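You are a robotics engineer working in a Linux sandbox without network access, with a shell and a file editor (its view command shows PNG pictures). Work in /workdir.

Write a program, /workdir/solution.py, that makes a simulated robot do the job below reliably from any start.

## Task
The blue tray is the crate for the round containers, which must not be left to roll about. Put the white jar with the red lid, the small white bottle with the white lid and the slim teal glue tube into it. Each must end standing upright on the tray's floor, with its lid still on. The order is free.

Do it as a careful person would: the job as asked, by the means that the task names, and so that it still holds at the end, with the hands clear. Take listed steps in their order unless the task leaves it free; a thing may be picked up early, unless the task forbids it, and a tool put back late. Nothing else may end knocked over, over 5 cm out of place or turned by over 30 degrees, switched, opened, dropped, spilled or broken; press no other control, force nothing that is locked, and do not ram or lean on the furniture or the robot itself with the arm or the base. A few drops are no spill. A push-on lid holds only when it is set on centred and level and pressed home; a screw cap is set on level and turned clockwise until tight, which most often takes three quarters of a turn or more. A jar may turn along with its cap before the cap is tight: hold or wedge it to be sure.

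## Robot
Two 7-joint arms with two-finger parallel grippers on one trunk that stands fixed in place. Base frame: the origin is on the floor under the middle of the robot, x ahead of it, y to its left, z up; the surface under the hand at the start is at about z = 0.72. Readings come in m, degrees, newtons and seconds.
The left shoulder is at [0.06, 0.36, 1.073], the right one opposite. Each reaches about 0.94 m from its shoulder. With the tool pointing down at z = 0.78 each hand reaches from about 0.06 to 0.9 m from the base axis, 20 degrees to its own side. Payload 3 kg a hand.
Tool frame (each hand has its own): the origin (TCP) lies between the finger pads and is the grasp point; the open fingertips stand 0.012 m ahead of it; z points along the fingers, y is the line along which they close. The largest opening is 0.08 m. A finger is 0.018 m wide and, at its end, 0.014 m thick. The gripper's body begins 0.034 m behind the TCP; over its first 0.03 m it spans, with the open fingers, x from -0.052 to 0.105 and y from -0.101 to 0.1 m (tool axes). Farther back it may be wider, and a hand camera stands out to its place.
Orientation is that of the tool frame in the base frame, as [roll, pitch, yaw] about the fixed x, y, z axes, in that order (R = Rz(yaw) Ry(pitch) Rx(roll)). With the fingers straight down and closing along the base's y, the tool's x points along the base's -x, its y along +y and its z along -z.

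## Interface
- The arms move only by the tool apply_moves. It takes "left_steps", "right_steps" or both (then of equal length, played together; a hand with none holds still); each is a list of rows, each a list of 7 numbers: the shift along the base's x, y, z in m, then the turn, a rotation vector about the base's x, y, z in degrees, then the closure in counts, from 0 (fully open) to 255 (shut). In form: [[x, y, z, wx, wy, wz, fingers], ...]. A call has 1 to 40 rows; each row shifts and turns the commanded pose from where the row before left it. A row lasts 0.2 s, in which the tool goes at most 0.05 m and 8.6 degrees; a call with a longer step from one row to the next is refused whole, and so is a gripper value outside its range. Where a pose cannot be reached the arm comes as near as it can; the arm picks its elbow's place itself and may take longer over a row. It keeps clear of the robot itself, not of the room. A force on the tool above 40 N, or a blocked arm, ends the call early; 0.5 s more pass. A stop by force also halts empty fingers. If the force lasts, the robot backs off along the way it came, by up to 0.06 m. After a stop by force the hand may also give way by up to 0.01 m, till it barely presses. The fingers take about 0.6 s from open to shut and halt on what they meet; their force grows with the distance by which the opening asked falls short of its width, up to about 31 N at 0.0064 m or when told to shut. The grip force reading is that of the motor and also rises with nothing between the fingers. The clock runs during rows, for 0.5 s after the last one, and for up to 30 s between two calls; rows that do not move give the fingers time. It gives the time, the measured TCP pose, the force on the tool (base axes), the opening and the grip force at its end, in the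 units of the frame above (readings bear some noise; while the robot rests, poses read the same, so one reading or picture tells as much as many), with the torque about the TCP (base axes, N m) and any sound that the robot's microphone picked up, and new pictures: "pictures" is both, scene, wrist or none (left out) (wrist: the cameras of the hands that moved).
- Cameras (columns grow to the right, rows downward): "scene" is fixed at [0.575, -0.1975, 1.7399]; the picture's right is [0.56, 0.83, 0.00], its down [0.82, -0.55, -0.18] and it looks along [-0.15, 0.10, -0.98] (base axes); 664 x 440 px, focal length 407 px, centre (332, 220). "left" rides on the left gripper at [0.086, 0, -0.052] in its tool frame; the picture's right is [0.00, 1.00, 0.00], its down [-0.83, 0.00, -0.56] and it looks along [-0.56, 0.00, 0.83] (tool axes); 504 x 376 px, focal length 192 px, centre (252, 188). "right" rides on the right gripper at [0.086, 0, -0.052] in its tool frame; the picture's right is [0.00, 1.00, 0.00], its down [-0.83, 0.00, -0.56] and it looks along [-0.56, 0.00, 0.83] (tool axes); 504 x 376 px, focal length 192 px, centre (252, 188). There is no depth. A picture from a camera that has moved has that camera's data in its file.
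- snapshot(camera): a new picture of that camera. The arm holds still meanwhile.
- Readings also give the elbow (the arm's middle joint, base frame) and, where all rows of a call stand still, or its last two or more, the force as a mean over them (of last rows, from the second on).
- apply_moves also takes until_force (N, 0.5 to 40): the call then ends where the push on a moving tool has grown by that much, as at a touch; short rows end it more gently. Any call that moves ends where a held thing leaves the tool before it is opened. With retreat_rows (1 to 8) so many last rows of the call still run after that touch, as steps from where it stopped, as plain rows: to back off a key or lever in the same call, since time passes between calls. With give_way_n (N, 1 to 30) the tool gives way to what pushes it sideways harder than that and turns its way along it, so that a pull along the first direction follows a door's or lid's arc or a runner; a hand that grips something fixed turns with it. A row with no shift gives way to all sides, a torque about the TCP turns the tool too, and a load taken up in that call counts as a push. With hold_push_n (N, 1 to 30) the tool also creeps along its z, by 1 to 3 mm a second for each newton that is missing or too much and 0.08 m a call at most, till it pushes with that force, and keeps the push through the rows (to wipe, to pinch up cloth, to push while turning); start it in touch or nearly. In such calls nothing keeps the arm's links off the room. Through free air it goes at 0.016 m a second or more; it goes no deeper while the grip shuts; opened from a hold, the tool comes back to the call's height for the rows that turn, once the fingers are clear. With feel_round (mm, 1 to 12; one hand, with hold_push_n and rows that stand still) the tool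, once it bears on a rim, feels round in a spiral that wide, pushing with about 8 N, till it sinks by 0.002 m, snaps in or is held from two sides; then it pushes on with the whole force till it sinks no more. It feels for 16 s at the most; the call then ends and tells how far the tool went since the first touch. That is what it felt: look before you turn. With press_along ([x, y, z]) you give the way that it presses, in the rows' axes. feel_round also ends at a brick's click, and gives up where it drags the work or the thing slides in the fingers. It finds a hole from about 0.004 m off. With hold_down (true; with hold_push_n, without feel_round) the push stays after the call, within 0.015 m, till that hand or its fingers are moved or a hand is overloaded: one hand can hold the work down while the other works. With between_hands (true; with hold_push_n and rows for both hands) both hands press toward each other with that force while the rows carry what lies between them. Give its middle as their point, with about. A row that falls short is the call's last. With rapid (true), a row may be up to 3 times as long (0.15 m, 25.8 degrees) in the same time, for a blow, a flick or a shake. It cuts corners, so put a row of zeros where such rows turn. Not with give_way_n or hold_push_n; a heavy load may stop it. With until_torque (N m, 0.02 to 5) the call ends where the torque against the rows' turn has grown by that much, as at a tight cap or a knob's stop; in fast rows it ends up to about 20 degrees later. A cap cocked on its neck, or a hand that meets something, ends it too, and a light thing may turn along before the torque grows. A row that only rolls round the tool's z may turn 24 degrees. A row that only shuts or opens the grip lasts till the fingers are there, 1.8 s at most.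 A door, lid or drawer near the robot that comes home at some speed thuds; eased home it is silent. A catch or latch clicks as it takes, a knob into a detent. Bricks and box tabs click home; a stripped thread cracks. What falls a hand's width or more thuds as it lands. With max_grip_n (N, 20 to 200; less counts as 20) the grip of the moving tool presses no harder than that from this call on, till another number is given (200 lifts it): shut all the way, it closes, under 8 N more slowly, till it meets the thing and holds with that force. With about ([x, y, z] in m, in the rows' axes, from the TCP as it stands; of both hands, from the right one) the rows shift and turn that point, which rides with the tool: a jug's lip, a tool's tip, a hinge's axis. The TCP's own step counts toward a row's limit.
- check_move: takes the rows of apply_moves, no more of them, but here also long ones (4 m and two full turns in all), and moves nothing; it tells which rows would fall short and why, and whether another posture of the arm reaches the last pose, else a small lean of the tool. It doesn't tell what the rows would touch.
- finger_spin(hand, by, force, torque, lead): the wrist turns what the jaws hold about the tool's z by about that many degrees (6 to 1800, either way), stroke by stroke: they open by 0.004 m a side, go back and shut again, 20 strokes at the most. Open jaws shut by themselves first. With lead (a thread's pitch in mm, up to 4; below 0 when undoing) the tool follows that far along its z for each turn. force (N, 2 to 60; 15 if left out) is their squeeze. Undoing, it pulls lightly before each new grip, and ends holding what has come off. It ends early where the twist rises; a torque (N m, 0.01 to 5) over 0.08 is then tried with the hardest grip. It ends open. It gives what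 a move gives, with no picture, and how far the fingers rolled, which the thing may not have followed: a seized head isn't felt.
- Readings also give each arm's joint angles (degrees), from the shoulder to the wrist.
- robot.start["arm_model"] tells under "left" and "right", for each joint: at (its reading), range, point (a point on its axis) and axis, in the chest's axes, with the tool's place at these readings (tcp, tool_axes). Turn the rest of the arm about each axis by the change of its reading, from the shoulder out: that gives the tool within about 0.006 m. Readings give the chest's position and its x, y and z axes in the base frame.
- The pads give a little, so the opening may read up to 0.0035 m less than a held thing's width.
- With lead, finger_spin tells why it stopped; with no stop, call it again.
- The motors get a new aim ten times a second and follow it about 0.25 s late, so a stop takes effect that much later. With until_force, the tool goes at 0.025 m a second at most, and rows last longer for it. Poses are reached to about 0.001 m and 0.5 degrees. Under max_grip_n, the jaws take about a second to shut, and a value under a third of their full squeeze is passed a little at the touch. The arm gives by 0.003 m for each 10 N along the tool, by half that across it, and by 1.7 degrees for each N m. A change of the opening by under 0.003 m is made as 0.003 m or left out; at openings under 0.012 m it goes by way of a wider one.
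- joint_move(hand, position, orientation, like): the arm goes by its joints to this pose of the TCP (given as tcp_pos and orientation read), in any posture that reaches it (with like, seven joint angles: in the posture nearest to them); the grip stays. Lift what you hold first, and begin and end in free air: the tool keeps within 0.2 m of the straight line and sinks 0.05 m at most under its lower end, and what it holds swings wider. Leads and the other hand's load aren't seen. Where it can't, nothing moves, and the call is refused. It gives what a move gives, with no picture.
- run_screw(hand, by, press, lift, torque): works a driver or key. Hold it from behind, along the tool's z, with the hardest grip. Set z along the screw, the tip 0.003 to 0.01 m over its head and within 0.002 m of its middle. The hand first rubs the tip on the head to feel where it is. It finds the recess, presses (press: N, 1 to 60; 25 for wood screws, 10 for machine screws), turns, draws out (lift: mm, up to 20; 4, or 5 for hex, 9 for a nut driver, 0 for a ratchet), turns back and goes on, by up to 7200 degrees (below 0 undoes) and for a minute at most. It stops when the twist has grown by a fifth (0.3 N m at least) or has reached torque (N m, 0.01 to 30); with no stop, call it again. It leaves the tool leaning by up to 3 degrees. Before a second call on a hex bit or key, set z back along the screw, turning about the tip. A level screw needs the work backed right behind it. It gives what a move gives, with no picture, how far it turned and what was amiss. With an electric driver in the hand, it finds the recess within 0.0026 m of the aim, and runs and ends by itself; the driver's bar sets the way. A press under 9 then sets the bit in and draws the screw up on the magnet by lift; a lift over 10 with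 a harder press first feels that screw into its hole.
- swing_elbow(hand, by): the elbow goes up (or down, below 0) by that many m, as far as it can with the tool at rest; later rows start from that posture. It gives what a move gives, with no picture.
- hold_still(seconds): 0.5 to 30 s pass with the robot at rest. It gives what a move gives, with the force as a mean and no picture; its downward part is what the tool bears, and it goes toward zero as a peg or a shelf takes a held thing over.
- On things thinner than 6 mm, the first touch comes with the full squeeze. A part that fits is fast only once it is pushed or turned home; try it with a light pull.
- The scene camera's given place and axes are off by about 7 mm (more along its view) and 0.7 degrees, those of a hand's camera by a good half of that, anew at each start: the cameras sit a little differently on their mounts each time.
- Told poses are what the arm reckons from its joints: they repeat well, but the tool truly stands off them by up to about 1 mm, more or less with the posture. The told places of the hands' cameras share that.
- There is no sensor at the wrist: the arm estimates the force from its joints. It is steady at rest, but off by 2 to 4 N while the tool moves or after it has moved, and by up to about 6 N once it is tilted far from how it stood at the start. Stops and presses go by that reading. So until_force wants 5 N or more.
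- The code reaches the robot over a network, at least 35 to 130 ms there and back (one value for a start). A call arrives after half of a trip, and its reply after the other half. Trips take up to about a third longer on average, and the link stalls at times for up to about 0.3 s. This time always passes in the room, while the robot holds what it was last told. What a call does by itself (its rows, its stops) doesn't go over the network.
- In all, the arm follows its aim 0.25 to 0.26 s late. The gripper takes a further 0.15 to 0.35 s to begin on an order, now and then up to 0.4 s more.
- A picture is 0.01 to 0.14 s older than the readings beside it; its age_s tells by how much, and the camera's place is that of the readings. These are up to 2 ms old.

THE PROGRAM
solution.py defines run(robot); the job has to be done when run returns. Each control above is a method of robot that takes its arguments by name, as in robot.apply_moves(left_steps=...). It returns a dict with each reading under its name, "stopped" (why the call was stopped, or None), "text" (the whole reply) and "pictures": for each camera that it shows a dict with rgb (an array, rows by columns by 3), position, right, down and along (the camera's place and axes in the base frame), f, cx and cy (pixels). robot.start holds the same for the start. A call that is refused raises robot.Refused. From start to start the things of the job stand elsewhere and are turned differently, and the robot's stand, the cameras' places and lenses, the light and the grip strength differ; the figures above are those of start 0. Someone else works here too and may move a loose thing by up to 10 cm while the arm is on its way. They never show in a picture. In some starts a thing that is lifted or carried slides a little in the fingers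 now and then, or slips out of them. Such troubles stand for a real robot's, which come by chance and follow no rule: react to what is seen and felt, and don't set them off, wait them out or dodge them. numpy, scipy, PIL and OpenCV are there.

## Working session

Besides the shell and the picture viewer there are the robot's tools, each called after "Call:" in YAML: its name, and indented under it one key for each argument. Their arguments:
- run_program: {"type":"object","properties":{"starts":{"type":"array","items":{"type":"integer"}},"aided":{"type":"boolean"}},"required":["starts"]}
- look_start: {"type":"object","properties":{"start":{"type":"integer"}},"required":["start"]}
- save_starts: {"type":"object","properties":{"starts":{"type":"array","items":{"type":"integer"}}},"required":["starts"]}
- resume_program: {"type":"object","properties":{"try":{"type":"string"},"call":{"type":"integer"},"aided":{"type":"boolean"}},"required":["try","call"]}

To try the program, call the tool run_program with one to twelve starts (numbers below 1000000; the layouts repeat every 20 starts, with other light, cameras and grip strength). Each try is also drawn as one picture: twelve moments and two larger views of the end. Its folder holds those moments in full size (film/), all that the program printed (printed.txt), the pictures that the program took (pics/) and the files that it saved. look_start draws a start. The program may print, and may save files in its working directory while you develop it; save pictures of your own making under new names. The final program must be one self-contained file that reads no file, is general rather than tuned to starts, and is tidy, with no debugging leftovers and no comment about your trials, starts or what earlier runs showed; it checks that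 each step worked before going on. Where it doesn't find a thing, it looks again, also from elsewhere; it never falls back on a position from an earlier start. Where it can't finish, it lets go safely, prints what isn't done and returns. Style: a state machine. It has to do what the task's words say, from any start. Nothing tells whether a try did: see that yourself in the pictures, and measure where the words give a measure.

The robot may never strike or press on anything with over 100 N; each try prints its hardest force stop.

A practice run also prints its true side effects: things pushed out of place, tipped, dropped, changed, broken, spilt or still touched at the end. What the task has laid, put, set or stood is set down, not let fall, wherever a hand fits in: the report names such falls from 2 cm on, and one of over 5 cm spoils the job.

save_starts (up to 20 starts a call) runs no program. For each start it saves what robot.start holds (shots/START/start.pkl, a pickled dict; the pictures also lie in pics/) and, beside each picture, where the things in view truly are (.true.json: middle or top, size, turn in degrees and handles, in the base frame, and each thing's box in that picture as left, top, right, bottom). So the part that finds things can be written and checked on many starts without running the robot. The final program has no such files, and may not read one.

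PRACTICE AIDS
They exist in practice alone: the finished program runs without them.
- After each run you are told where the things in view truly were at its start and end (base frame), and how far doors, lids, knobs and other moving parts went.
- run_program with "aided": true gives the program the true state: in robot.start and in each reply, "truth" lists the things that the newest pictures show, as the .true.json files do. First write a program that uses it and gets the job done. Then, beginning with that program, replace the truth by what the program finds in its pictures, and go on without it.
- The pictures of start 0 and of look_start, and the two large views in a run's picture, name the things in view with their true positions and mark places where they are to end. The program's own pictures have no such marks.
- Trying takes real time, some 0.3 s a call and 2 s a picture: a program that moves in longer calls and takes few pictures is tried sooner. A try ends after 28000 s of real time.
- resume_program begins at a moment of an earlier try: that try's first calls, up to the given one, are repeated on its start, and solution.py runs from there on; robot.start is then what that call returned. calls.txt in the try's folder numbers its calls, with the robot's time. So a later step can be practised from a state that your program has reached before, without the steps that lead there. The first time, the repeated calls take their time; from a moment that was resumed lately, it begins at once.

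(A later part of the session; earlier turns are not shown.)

View /workdir/dev/sc0.png

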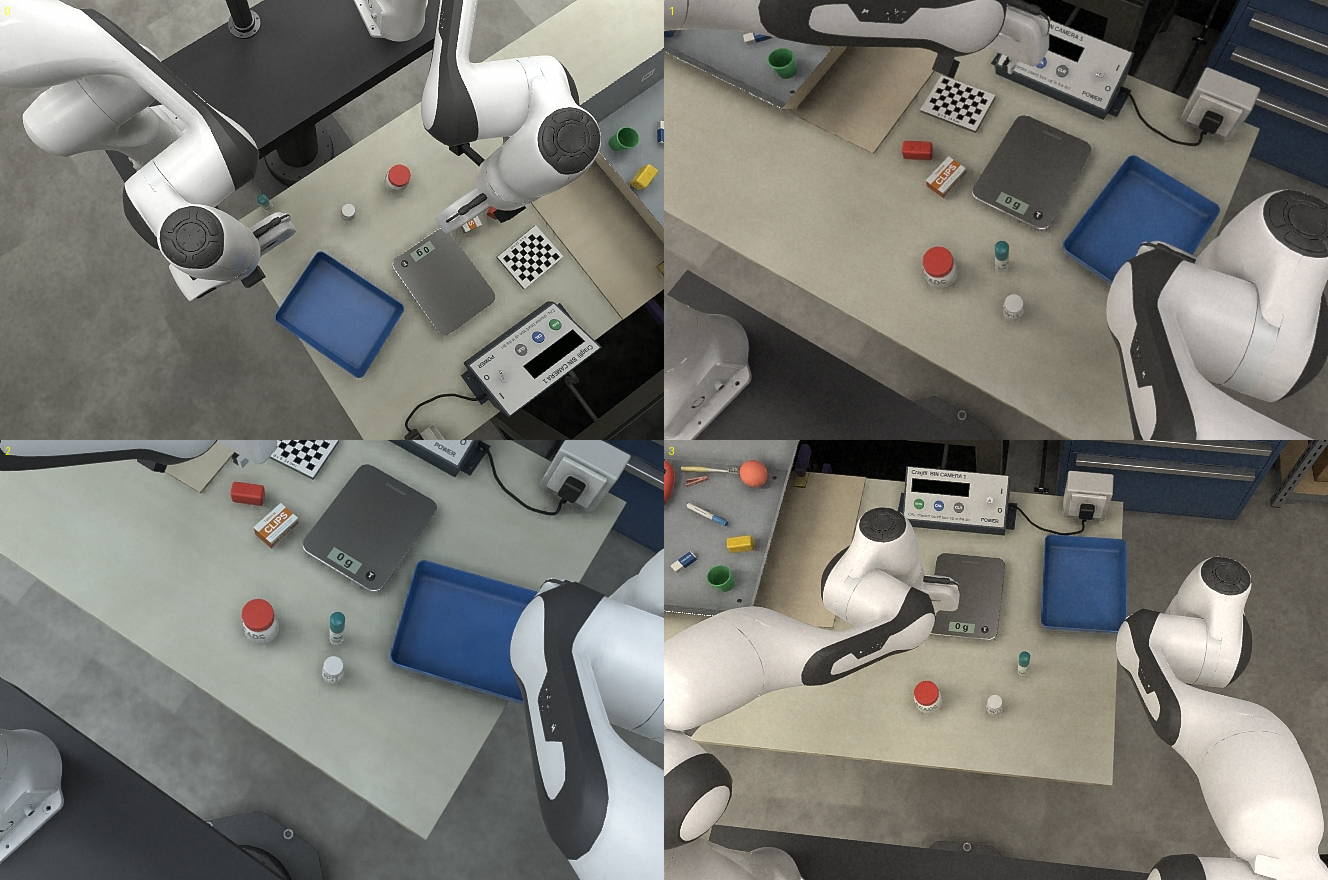

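View /workdir/dev/sc1.png

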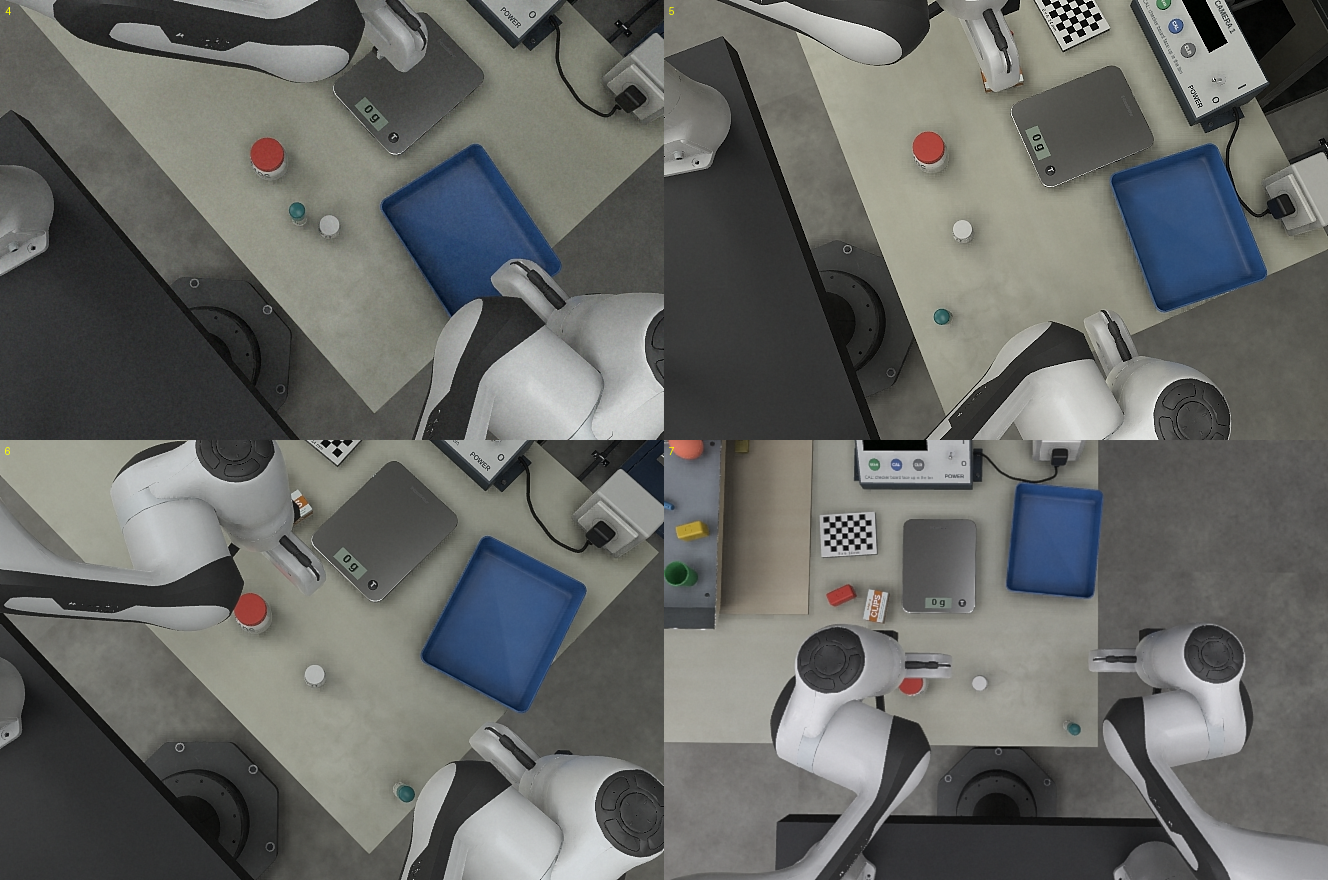

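View /workdir/dev/sc2.png

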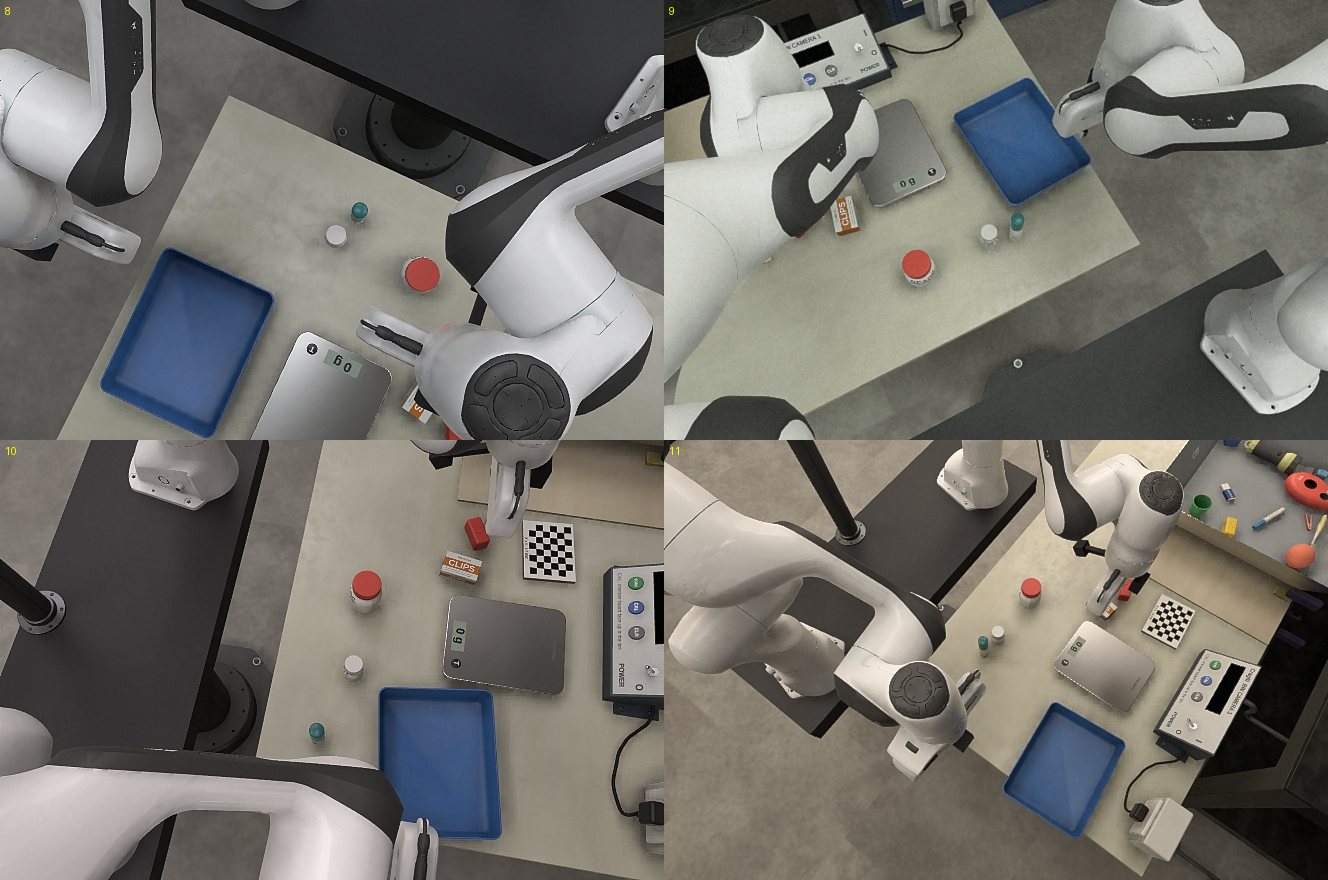

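View /workdir/dev/sc3.png

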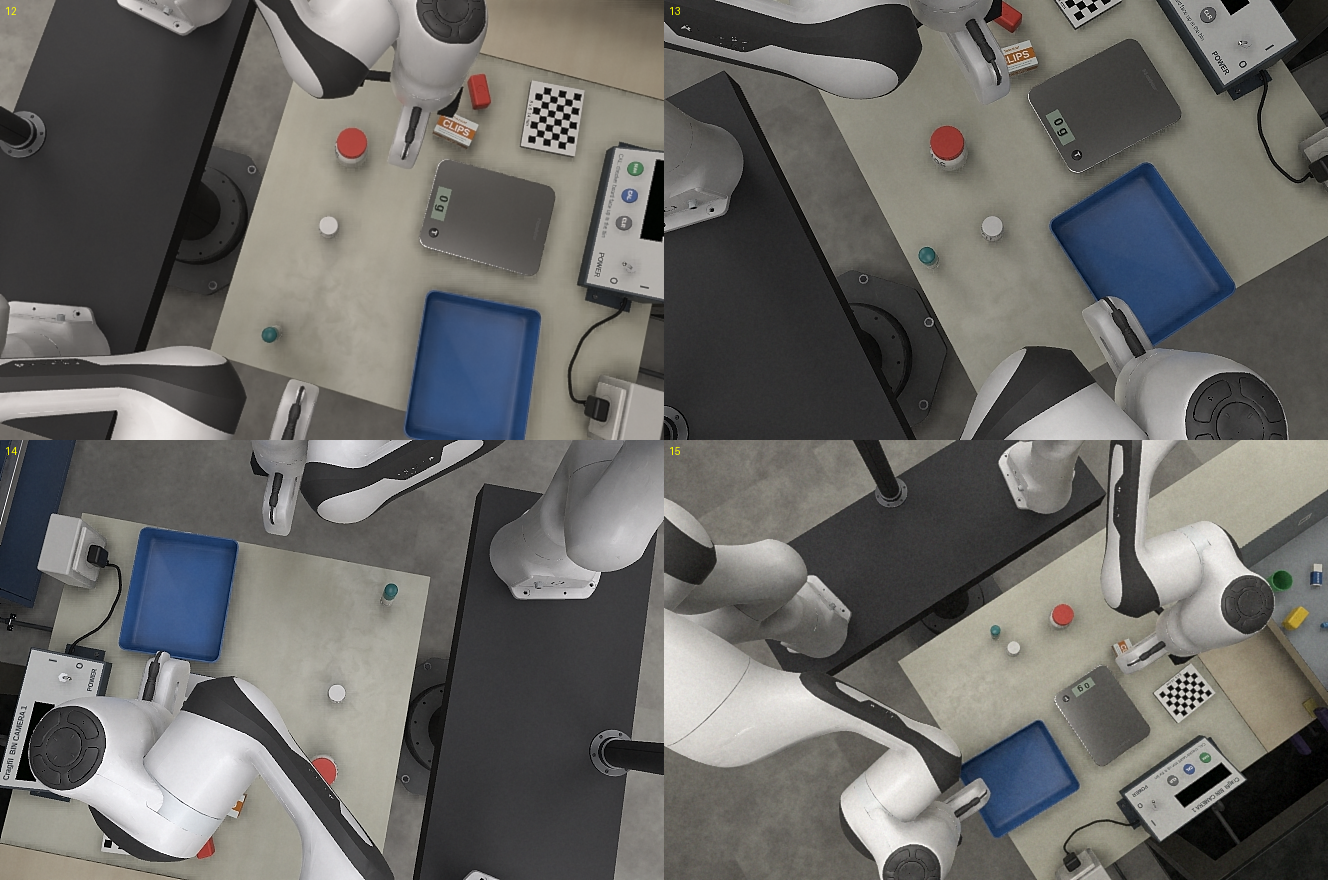

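View /workdir/dev/sc4.png

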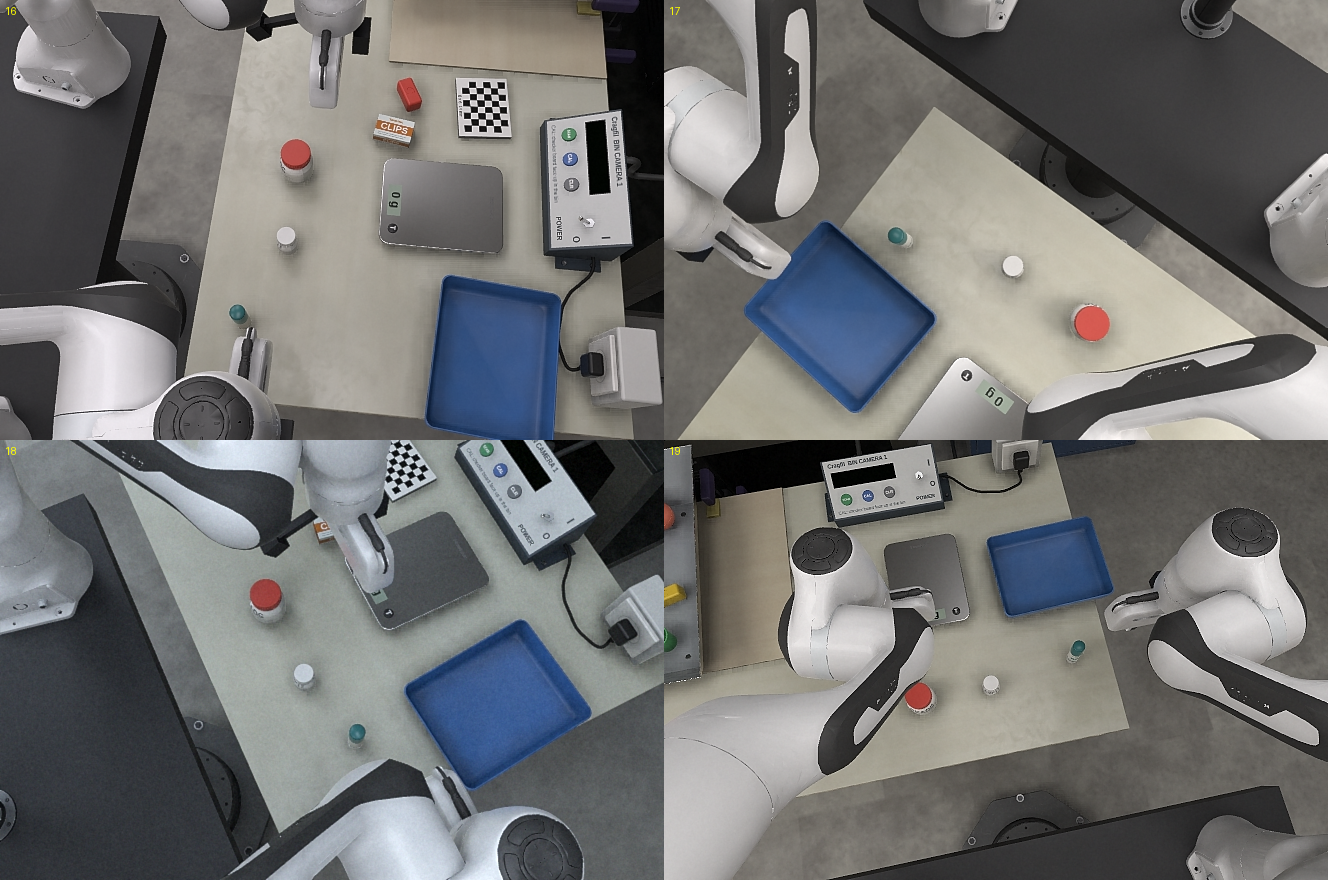

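```bash
cd /workdir; cat > dev/z.py <<'E'
import pickle, json, sys, numpy as np
from PIL import Image, ImageDraw
W=Image.new('RGB',(1400,840))
for k,n in enumerate(['bead pot','pill bottle','glue stick']):
  for i in range(20):
    s=pickle.load(open(f'shots/{i}/start.pkl','rb'))
    for t in json.load(open(f'shots/{i}/pics/000_scene.true.json'))['things']:
        if t['name']==n:
            b=t['box'];cx=(b[0]+b[2])//2;cy=(b[1]+b[3])//2
            im=Image.fromarray(s['pictures']['scene']['rgb']).crop((cx-28,cy-28,cx+28,cy+28)).resize((140,140),Image.BICUBIC)
            W.paste(im,(140*(i%10),280*k+140*(i//10)))
W.save('dev/z.png')
W=Image.new('RGB',(504*3,376*2))
for j,i in enumerate([0,4,7,8,9,13]):
    s=pickle.load(open(f'shots/{i}/start.pkl','rb'))
    W.paste(Image.fromarray(s['pictures']['right' if j<4 else 'left']['rgb']),(504*(j%3),376*(j//3)))
W.save('dev/w.png')
E
python3 dev/z.py
```

```text
(no output)
```

View /workdir/dev/z.png

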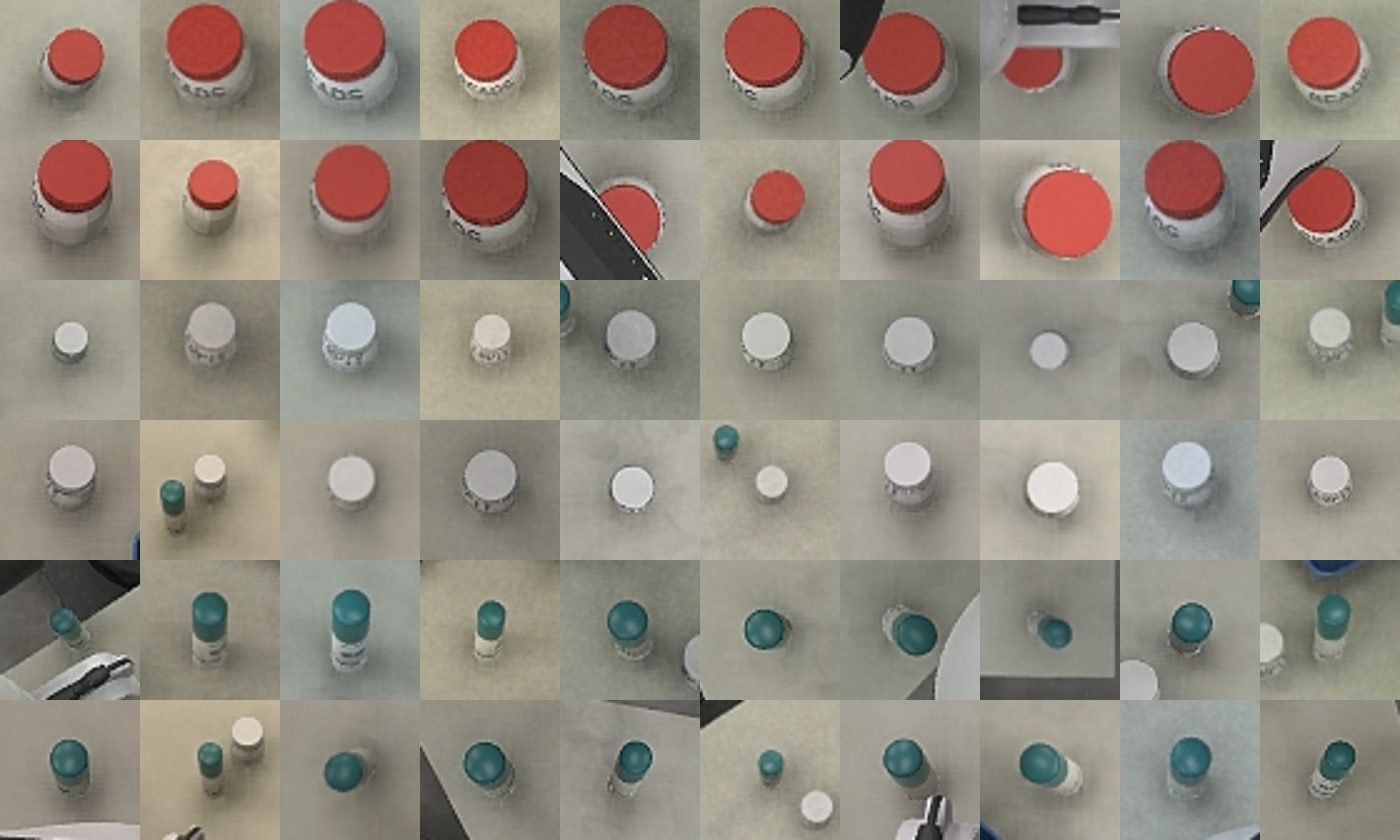

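View /workdir/dev/w.png

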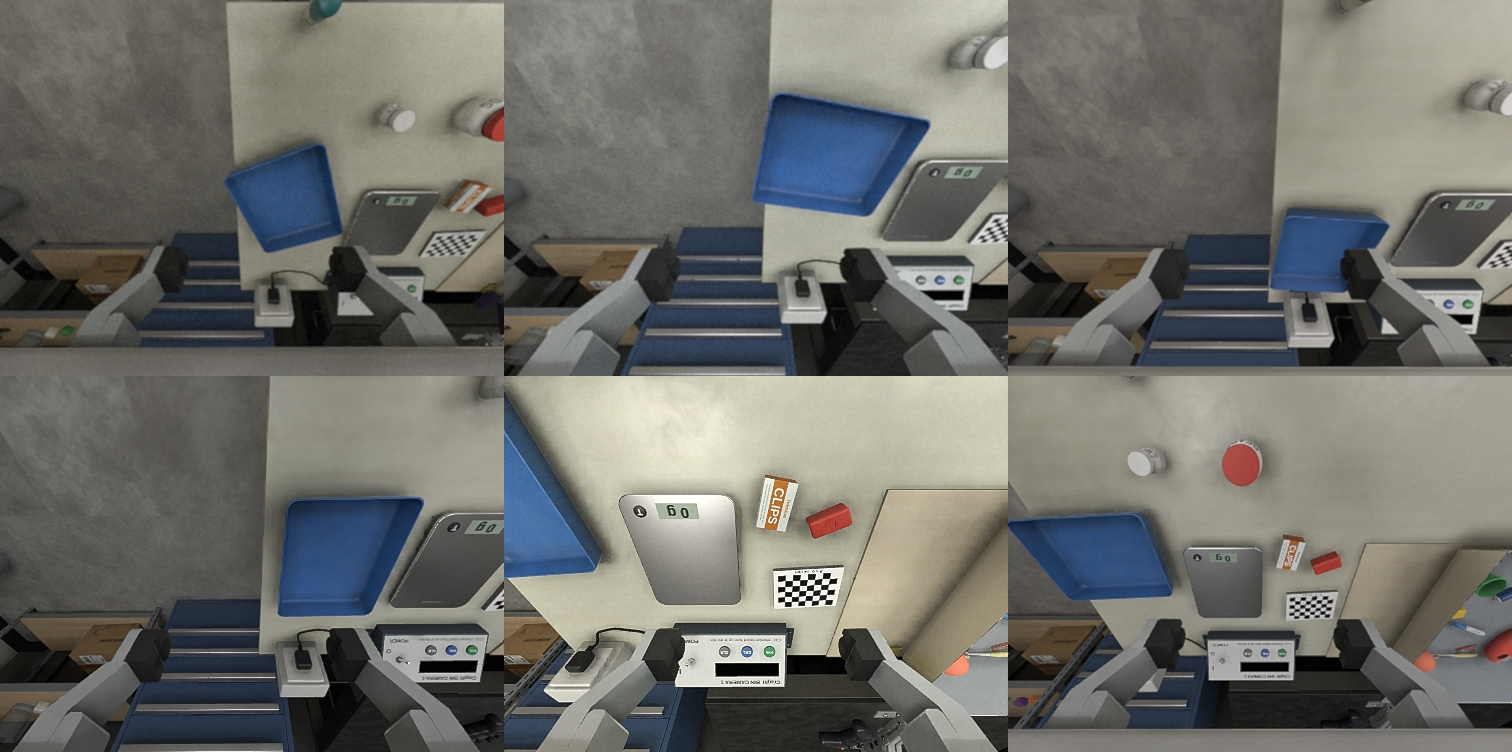

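```bash
cd /workdir; cat > solution.py <<'E'
import numpy as np, pickle
from scipy.spatial.transform import Rotation as Rot

DOWN = np.diag([-1.0, 1.0, -1.0])
SPEC = {'glue stick': (0.025, 0.097, 0.070), 'bead pot': (0.06, 0.071, 0.043), 'pill bottle': (0.037, 0.053, 0.026)}

class R:
    def __init__(s, robot):
        s.r = robot; s.last = robot.start; s.grip = {'left': 0, 'right': 0}; s.log = []; s.T = {}
        s.note('start', robot.start)
    def note(s, tag, rep):
        if 'right_tcp_pos' in rep: s.last = rep
        if rep.get('pictures'):
            tr = rep.get('truth')
            if isinstance(tr, dict): tr = tr.get('things', tr)
            for t in tr or []:
                if 'centre' in t: s.T[t['name']] = t
            s.log.append((tag, {k: v for k, v in rep.items()}, dict(s.T)))
        l = s.last
        print(tag, 't', l['time'], l['right_tcp_pos'], l['right_orientation'], 'F', l['right_contact_force'], 'gap', l['right_finger_gap'], l['right_grip_force'], 'stop', rep.get('stopped'))
        if rep.get('pictures'):
            print('     ', [(n[:4], s.T[n]['centre'], s.T[n]['tilt']) for n in list(SPEC) + ['sorting tray'] if n in s.T])
    def pose(s, h):
        return np.array(s.last[h + '_tcp_pos']), Rot.from_euler('xyz', s.last[h + '_orientation'], degrees=True).as_matrix()
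    def rows(s, h, p, M, step, n=None):
        p0, M0 = s.pose(h)
        d = np.array(p) - p0; w = Rot.from_matrix(M @ M0.T).as_rotvec(degrees=True)
        n = n or int(max(1, np.ceil(np.linalg.norm(d) / step), np.ceil(np.linalg.norm(w) / 8)))
        return [list(d / n) + list(w / n) + [s.grip[h]]] * n
    def go(s, tag, p, yaw=0, step=0.04, pic='none', **k):
        M = Rot.from_euler('z', yaw, degrees=True).as_matrix() @ DOWN
        rows = s.rows('right', p, M, step)
        if pic != 'none': rows = rows + [[0] * 6 + [s.grip['right']]]
        rep = s.r.apply_moves(right_steps=rows, pictures=pic, **k); s.note(tag, rep); return rep
    def fingers(s, tag, c, pic='none'):
        s.grip['right'] = c
        s.note(tag, s.r.apply_moves(right_steps=[[0] * 6 + [c]], pictures=pic))

def run(robot):
    s = R(robot)
    print(robot.start.keys(), type(robot.start['truth']))
    try:
        l = s.rows('left', [0.33, 0.5, 1.08], DOWN, 0, 14); r = s.rows('right', [0.3, -0.45, 1.08], DOWN, 0, 14)
        rep = robot.apply_moves(left_steps=l, right_steps=r, pictures='both'); s.note('park', rep); print(rep['text'])
        s.go('survey', [0.36, -0.05, 1.0], pic='wrist')
        for i, (n, (d, h, g)) in enumerate(SPEC.items()):
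            c = np.array(s.T[n]['centre'])
            s.go('high ' + n, [c[0], c[1], 0.90], pic='wrist')
            c = np.array(s.T[n]['centre'])
            s.go('hover ' + n, [c[0], c[1], 0.72 + h + 0.03], pic='wrist')
            c = np.array(s.T[n]['centre'])
            s.go('hover2 ' + n, [c[0], c[1], 0.72 + h + 0.03])
            s.go('down ' + n, [c[0], c[1], 0.72 + g], step=0.02, pic='wrist')
            s.fingers('shut', 255, pic='wrist')
            s.go('lift', [c[0], c[1], 0.72 + g + 0.06], step=0.02, pic='wrist')
            t = np.array(s.T['sorting tray']['centre'])
            q = t[:2] + [(0.05, 0.06), (0.045, -0.06), (-0.055, 0.0)][i]
            s.go('carry', [q[0], q[1], 0.72 + g + 0.06], step=0.03, pic='both')
            t = np.array(s.T['sorting tray']['centre'])
            q = t[:2] + [(0.05, 0.06), (0.045, -0.06), (-0.055, 0.0)][i]
            s.go('over', [q[0], q[1], 0.72 + g + 0.06])
            s.go('lower', [q[0], q[1], 0.724 + g + 0.02], step=0.02)
            rep = s.go('touch', [q[0], q[1], 0.724 + g - 0.008], step=0.003, until_force=6, pic='wrist'); print(rep['text'])
            s.fingers('open', 0, pic='wrist')
            s.go('up', [q[0], q[1], 0.88], step=0.03, pic='wrist')
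        s.go('end', [0.4, -0.3, 1.0], pic='both')
    finally:
        pickle.dump(s.log, open('log.pkl', 'wb'))
E
```

```text
(no output)
```

Call:
run_program:
  starts: [0,1]
  aided: true

```text
start 0: the program ran to its end; ended at 68 s after 39 calls; force stops 0; side effects: none; picture: runs/002_start0/film.png
truly, at the start (base frame, m): bead pot middle [0.431, 0.087, 0.754], turned -90.0 degrees; sorting tray top [0.621, -0.219, 0.724], turned -68.0 degrees; pill bottle middle [0.431, -0.063, 0.745], turned -90.0 degrees; glue stick middle [0.302, -0.222, 0.768], turned 74.0 degrees; bead pot lid middle [0.431, 0.087, 0.785], turned -90.0 degrees; clip box middle [0.605, 0.178, 0.733], turned -10.0 degrees; kitchen scale tare button middle [0.614, -0.02, 0.739], slid to -0.0 (shut 0.0, open 0.002); kitchen scale middle [0.7, 0.035, 0.729], turned -90.0 degrees; pill bottle lid middle [0.431, -0.063, 0.767], turned -90.0 degrees; long toy block middle [0.63, 0.26, 0.735], turned -65.0 degrees; sorting tray middle [0.621, -0.219, 0.74], turned -68.0 degrees; checker board middle [0.775, 0.25, 0.725], turned -86.0 degrees; CLR button middle [0.922, 0.08, 0.771], slid to -0.0 (shut 0.0, open 0.002); CAL button middle [0.922, 0.13, 0.771], slid to -0.0 (shut 0.0, open 0.002); console power switch middle [0.931, 0.005, 0.792], turned to -22.0 degrees (shut -22.0, open 22.0); SCAN button middle [0.922, 0.18, 0.771], slid to -0.0 (shut 0.0, open 0.002)
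truly, at the end (base frame, m): bead pot middle [0.665, -0.278, 0.758], turned -83.0 degrees; sorting tray top [0.626, -0.229, 0.724], turned -69.0 degrees; pill bottle middle [0.571, -0.229, 0.749], turned -96.0 degrees; glue stick middle [0.678, -0.17, 0.772], turned 75.0 degrees; pill bottle lid middle [0.571, -0.229, 0.771], turned -96.0 degrees; bead pot lid middle [0.665, -0.278, 0.789], turned -83.0 degrees; sorting tray middle [0.626, -0.229, 0.74], turned -69.0 degrees; kitchen scale tare button middle [0.614, -0.02, 0.739], slid to -0.0 (shut 0.0, open 0.002)
truly, parts that move: kitchen scale tare button slides from 0 (shut) to 2 (open) mm: -0 at the start, -0 to -0 on the way, -0 at the end; CLR button slides from 0 (shut) to 2 (open) mm: -0 at the start, -0 to -0 on the way, -0 at the end; CAL button slides from 0 (shut) to 2 (open) mm: -0 at the start, -0 to -0 on the way, -0 at the end; console power switch turns from -22 (shut) to 22 (open) degrees: -22 at the start, -22 to -22 on the way, -22 at the end; SCAN button slides from 0 (shut) to 2 (open) mm: -0 at the start, -0 to -0 on the way, -0 at the end
57 31.4 stop None
      [('glue', [0.678, -0.17, 0.772], 0), ('bead', [0.665, -0.278, 0.758], 0), ('pill', [0.571, -0.229, 0.804], 0), ('sort', [0.626, -0.229, 0.74], 0)]
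over t 59.5 [0.5711, -0.2288, 0.8062] [-179.9, 0.1, -179.8] F [0.4, -0.2, -0.9] gap 0.0357 30.6 stop None
lower t 60.5 [0.5704, -0.2283, 0.7691] [179.8, 0.2, 179.6] F [1.3, 0.7, 0.1] gap 0.0357 30.7 stop None
touch t 63.0 [0.5717, -0.2289, 0.7508] [179.9, 0.2, 179.8] F [1.5, -0.3, -1.2] gap 0.0357 30.7 stop stopped in row 9 (right hand): the force on the tool changed by as much as was asked; the commanded pose now lies on the row's line, as far along as the tool got
      [('glue', [0.678, -0.17, 0.772], 0), ('bead', [0.665, -0.278, 0.758], 0), ('pill', [0.572, -0.229, 0.749], 0), ('sort', [0.626, -0.229, 0.74], 0)]
time: 63.0
left_tcp_pos: [0.3304, 0.5003, 1.0795]
left_orientation: [-180.0, 0.0, 179.9]
left_contact_force: [0.2, 2.4, 0.6]
left_moment: [-0.12, -0.08, 0.07]
left_finger_gap: 0.0802
left_grip_force: 0.0
left_joint angles: [-3.8, -49.2, -20.8, 157.2, -16.6, 70.9, -12.3]
left_elbow: [-0.131, 0.377, 1.338]
right_tcp_pos: [0.5717, -0.2289, 0.7508]
right_orientation: [179.9, 0.2, 179.8]
right_contact_force: [1.5, -0.3, -1.2]
right_moment: [0.09, 0.08, 0.1]
right_finger_gap: 0.0357
right_grip_force: 30.7
right_joint angles: [-106.6, -55.8, 125.3, 122.7, 72.6, 45.0, -30.8]
right_elbow: [0.2069, -0.1029, 1.2109]
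right joints allow a turn about the tool's z of: [150.0, -200.0]
chest position: [0.0, 0.0, 1.073]
chest axes: [[1.0, 0.0, 0.0], [0.0, 1.0, 0.0], [0.0, 0.0, 1.0]]
stopped in row 9 (right hand): the force on the tool changed by as much as was asked; the commanded pose now lies on the row's line, as far along as the tool got
open t 64.6 [0.5712, -0.2289, 0.7508] [-180.0, 0.2, 179.8] F [1.0, -0.9, -1.4] gap 0.0802 0.1 stop None
      [('glue', [0.678, -0.17, 0.772], 0), ('bead', [0.665, -0.278, 0.758], 0), ('pill', [0.571, -0.229, 0.749], 0), ('sort', [0.626, -0.229, 0.74], 0)]
up t 66.4 [0.571, -0.2292, 0.8796] [-180.0, -0.4, -179.8] F [2.3, -2.1, 0.5] gap 0.0802 0.0 stop None
      [('glue', [0.678, -0.17, 0.772], 0), ('bead', [0.665, -0.278, 0.758], 0), ('pill', [0.571, -0.229, 0.749], 0), ('sort', [0.626, -0.229, 0.74], 0)]
end t 68.4 [0.4002, -0.2997, 0.9997] [179.9, 0.0, 180.0] F [0.9, -0.2, -0.8] gap 0.0802 0.1 stop None
      [('glue', [0.678, -0.17, 0.772], 0), ('bead', [0.665, -0.278, 0.758], 0), ('pill', [0.571, -0.229, 0.749], 0), ('sort', [0.626, -0.229, 0.74], 0)]

start 1: the program ran to its end; ended at 66 s after 39 calls; force stops 0; side effects: none; picture: runs/002_start1/film.png
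truly, at the start (base frame, m): bead pot middle [0.381, 0.087, 0.754], turned -90.0 degrees; sorting tray top [0.625, -0.203, 0.724], turned -99.0 degrees; pill bottle middle [0.381, -0.063, 0.745], turned -90.0 degrees; glue stick middle [0.447, -0.004, 0.768], turned -18.0 degrees; pill bottle lid middle [0.381, -0.063, 0.767], turned -90.0 degrees; clip box middle [0.555, 0.178, 0.733], turned -10.0 degrees; kitchen scale middle [0.65, 0.035, 0.729], turned -90.0 degrees; sorting tray middle [0.625, -0.203, 0.74], turned -99.0 degrees; long toy block middle [0.58, 0.26, 0.735], turned -65.0 degrees; kitchen scale tare button middle [0.564, -0.02, 0.739], slid to -0.0 (shut 0.0, open 0.002); checker board middle [0.725, 0.25, 0.725], turned -86.0 degrees; bead pot lid middle [0.381, 0.087, 0.785], turned -90.0 degrees; CAL button middle [0.872, 0.13, 0.771], slid to -0.0 (shut 0.0, open 0.002); CLR button middle [0.872, 0.08, 0.771], slid to -0.0 (shut 0.0, open 0.002); SCAN button middle [0.872, 0.18, 0.771], slid to -0.0 (shut 0.0, open 0.002)
truly, at the end (base frame, m): bead pot middle [0.67, -0.27, 0.758], turned -91.0 degrees; sorting tray top [0.626, -0.214, 0.724], turned -99.0 degrees; pill bottle middle [0.572, -0.213, 0.749], turned -90.0 degrees; glue stick middle [0.677, -0.151, 0.772], turned -19.0 degrees; pill bottle lid middle [0.572, -0.213, 0.771], turned -90.0 degrees; bead pot lid middle [0.67, -0.27, 0.789], turned -91.0 degrees; sorting tray middle [0.626, -0.214, 0.74], turned -99.0 degrees; kitchen scale tare button middle [0.564, -0.02, 0.739], slid to -0.0 (shut 0.0, open 0.002)
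truly, parts that move: kitchen scale tare button slides from 0 (shut) to 2 (open) mm: -0 at the start, -0 to -0 on the way, -0 at the end; CAL button slides from 0 (shut) to 2 (open) mm: -0 at the start, -0 to -0 on the way, -0 at the end; CLR button slides from 0 (shut) to 2 (open) mm: -0 at the start, -0 to -0 on the way, -0 at the end; SCAN button slides from 0 (shut) to 2 (open) mm: -0 at the start, -0 to -0 on the way, -0 at the end; console power switch turns from -22 (shut) to 22 (open) degrees: -22 at the start, -22 to -22 on the way, -22 at the end
0.0362 21.6 stop None
      [('glue', [0.677, -0.151, 0.772], 0), ('bead', [0.67, -0.27, 0.758], 0), ('pill', [0.572, -0.214, 0.806], 1), ('sort', [0.626, -0.214, 0.74], 0)]
over t 57.1 [0.5712, -0.2131, 0.8064] [-179.9, -0.2, -180.0] F [-0.1, 0.0, -1.2] gap 0.0362 22.2 stop None
lower t 58.2 [0.5711, -0.2141, 0.7695] [179.9, 0.1, -179.5] F [0.5, -0.4, -2.3] gap 0.0362 22.2 stop None
touch t 60.6 [0.5713, -0.2145, 0.75] [179.9, 0.0, 179.9] F [-1.8, 0.6, -0.4] gap 0.0362 22.1 stop stopped in row 9 (right hand): the force on the tool changed by as much as was asked; the commanded pose now lies on the row's line, as far along as the tool got
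      [('glue', [0.677, -0.151, 0.772], 0), ('bead', [0.67, -0.27, 0.758], 0), ('pill', [0.572, -0.214, 0.749], 0), ('sort', [0.626, -0.214, 0.74], 0)]
time: 60.6
left_tcp_pos: [0.33, 0.5004, 1.0794]
left_orientation: [-180.0, 0.0, 180.0]
left_contact_force: [-0.7, 0.2, -0.1]
left_moment: [-0.14, -0.16, -0.1]
left_finger_gap: 0.0799
left_grip_force: 0.0
left_joint angles: [-6.4, -48.7, -18.6, 157.4, -14.7, 70.4, -13.9]
left_elbow: [-0.127, 0.365, 1.34]
right_tcp_pos: [0.5713, -0.2145, 0.75]
right_orientation: [179.9, 0.0, 179.9]
right_contact_force: [-1.8, 0.6, -0.4]
right_moment: [0.11, -0.26, 0.0]
right_finger_gap: 0.0362
right_grip_force: 22.1
right_joint angles: [-8.2, 35.7, 20.3, 126.6, -31.7, 22.5, 38.3]
right_elbow: [0.309, -0.367, 1.284]
right joints allow a turn about the tool's z of: [140.0, -270.0]
chest position: [-0.0001, -0.0001, 1.0731]
chest axes: [[1.0, 0.0, 0.0], [0.0, 1.0, 0.0], [0.0, 0.0, 1.0]]
stopped in row 9 (right hand): the force on the tool changed by as much as was asked; the commanded pose now lies on the row's line, as far along as the tool got
open t 62.4 [0.5709, -0.2138, 0.7499] [179.9, 0.0, 179.9] F [-0.7, 0.3, -1.2] gap 0.0797 0.0 stop None
      [('glue', [0.677, -0.151, 0.772], 0), ('bead', [0.67, -0.27, 0.758], 0), ('pill', [0.572, -0.213, 0.749], 0), ('sort', [0.626, -0.214, 0.74], 0)]
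up t 64.2 [0.5705, -0.2144, 0.8796] [179.9, 0.0, 179.9] F [0.7, -0.1, -1.1] gap 0.0797 0.0 stop None
      [('glue', [0.677, -0.151, 0.772], 0), ('bead', [0.67, -0.27, 0.758], 0), ('pill', [0.572, -0.213, 0.749], 0), ('sort', [0.626, -0.214, 0.74], 0)]
end t 66.1 [0.4006, -0.2995, 1.0004] [-180.0, -0.1, 180.0] F [0.2, -0.1, 0.2] gap 0.0797 0.0 stop None
      [('glue', [0.677, -0.151, 0.772], 0), ('bead', [0.67, -0.27, 0.758], 0), ('pill', [0.572, -0.213, 0.749], 0), ('sort', [0.626, -0.214, 0.74], 0)]
```

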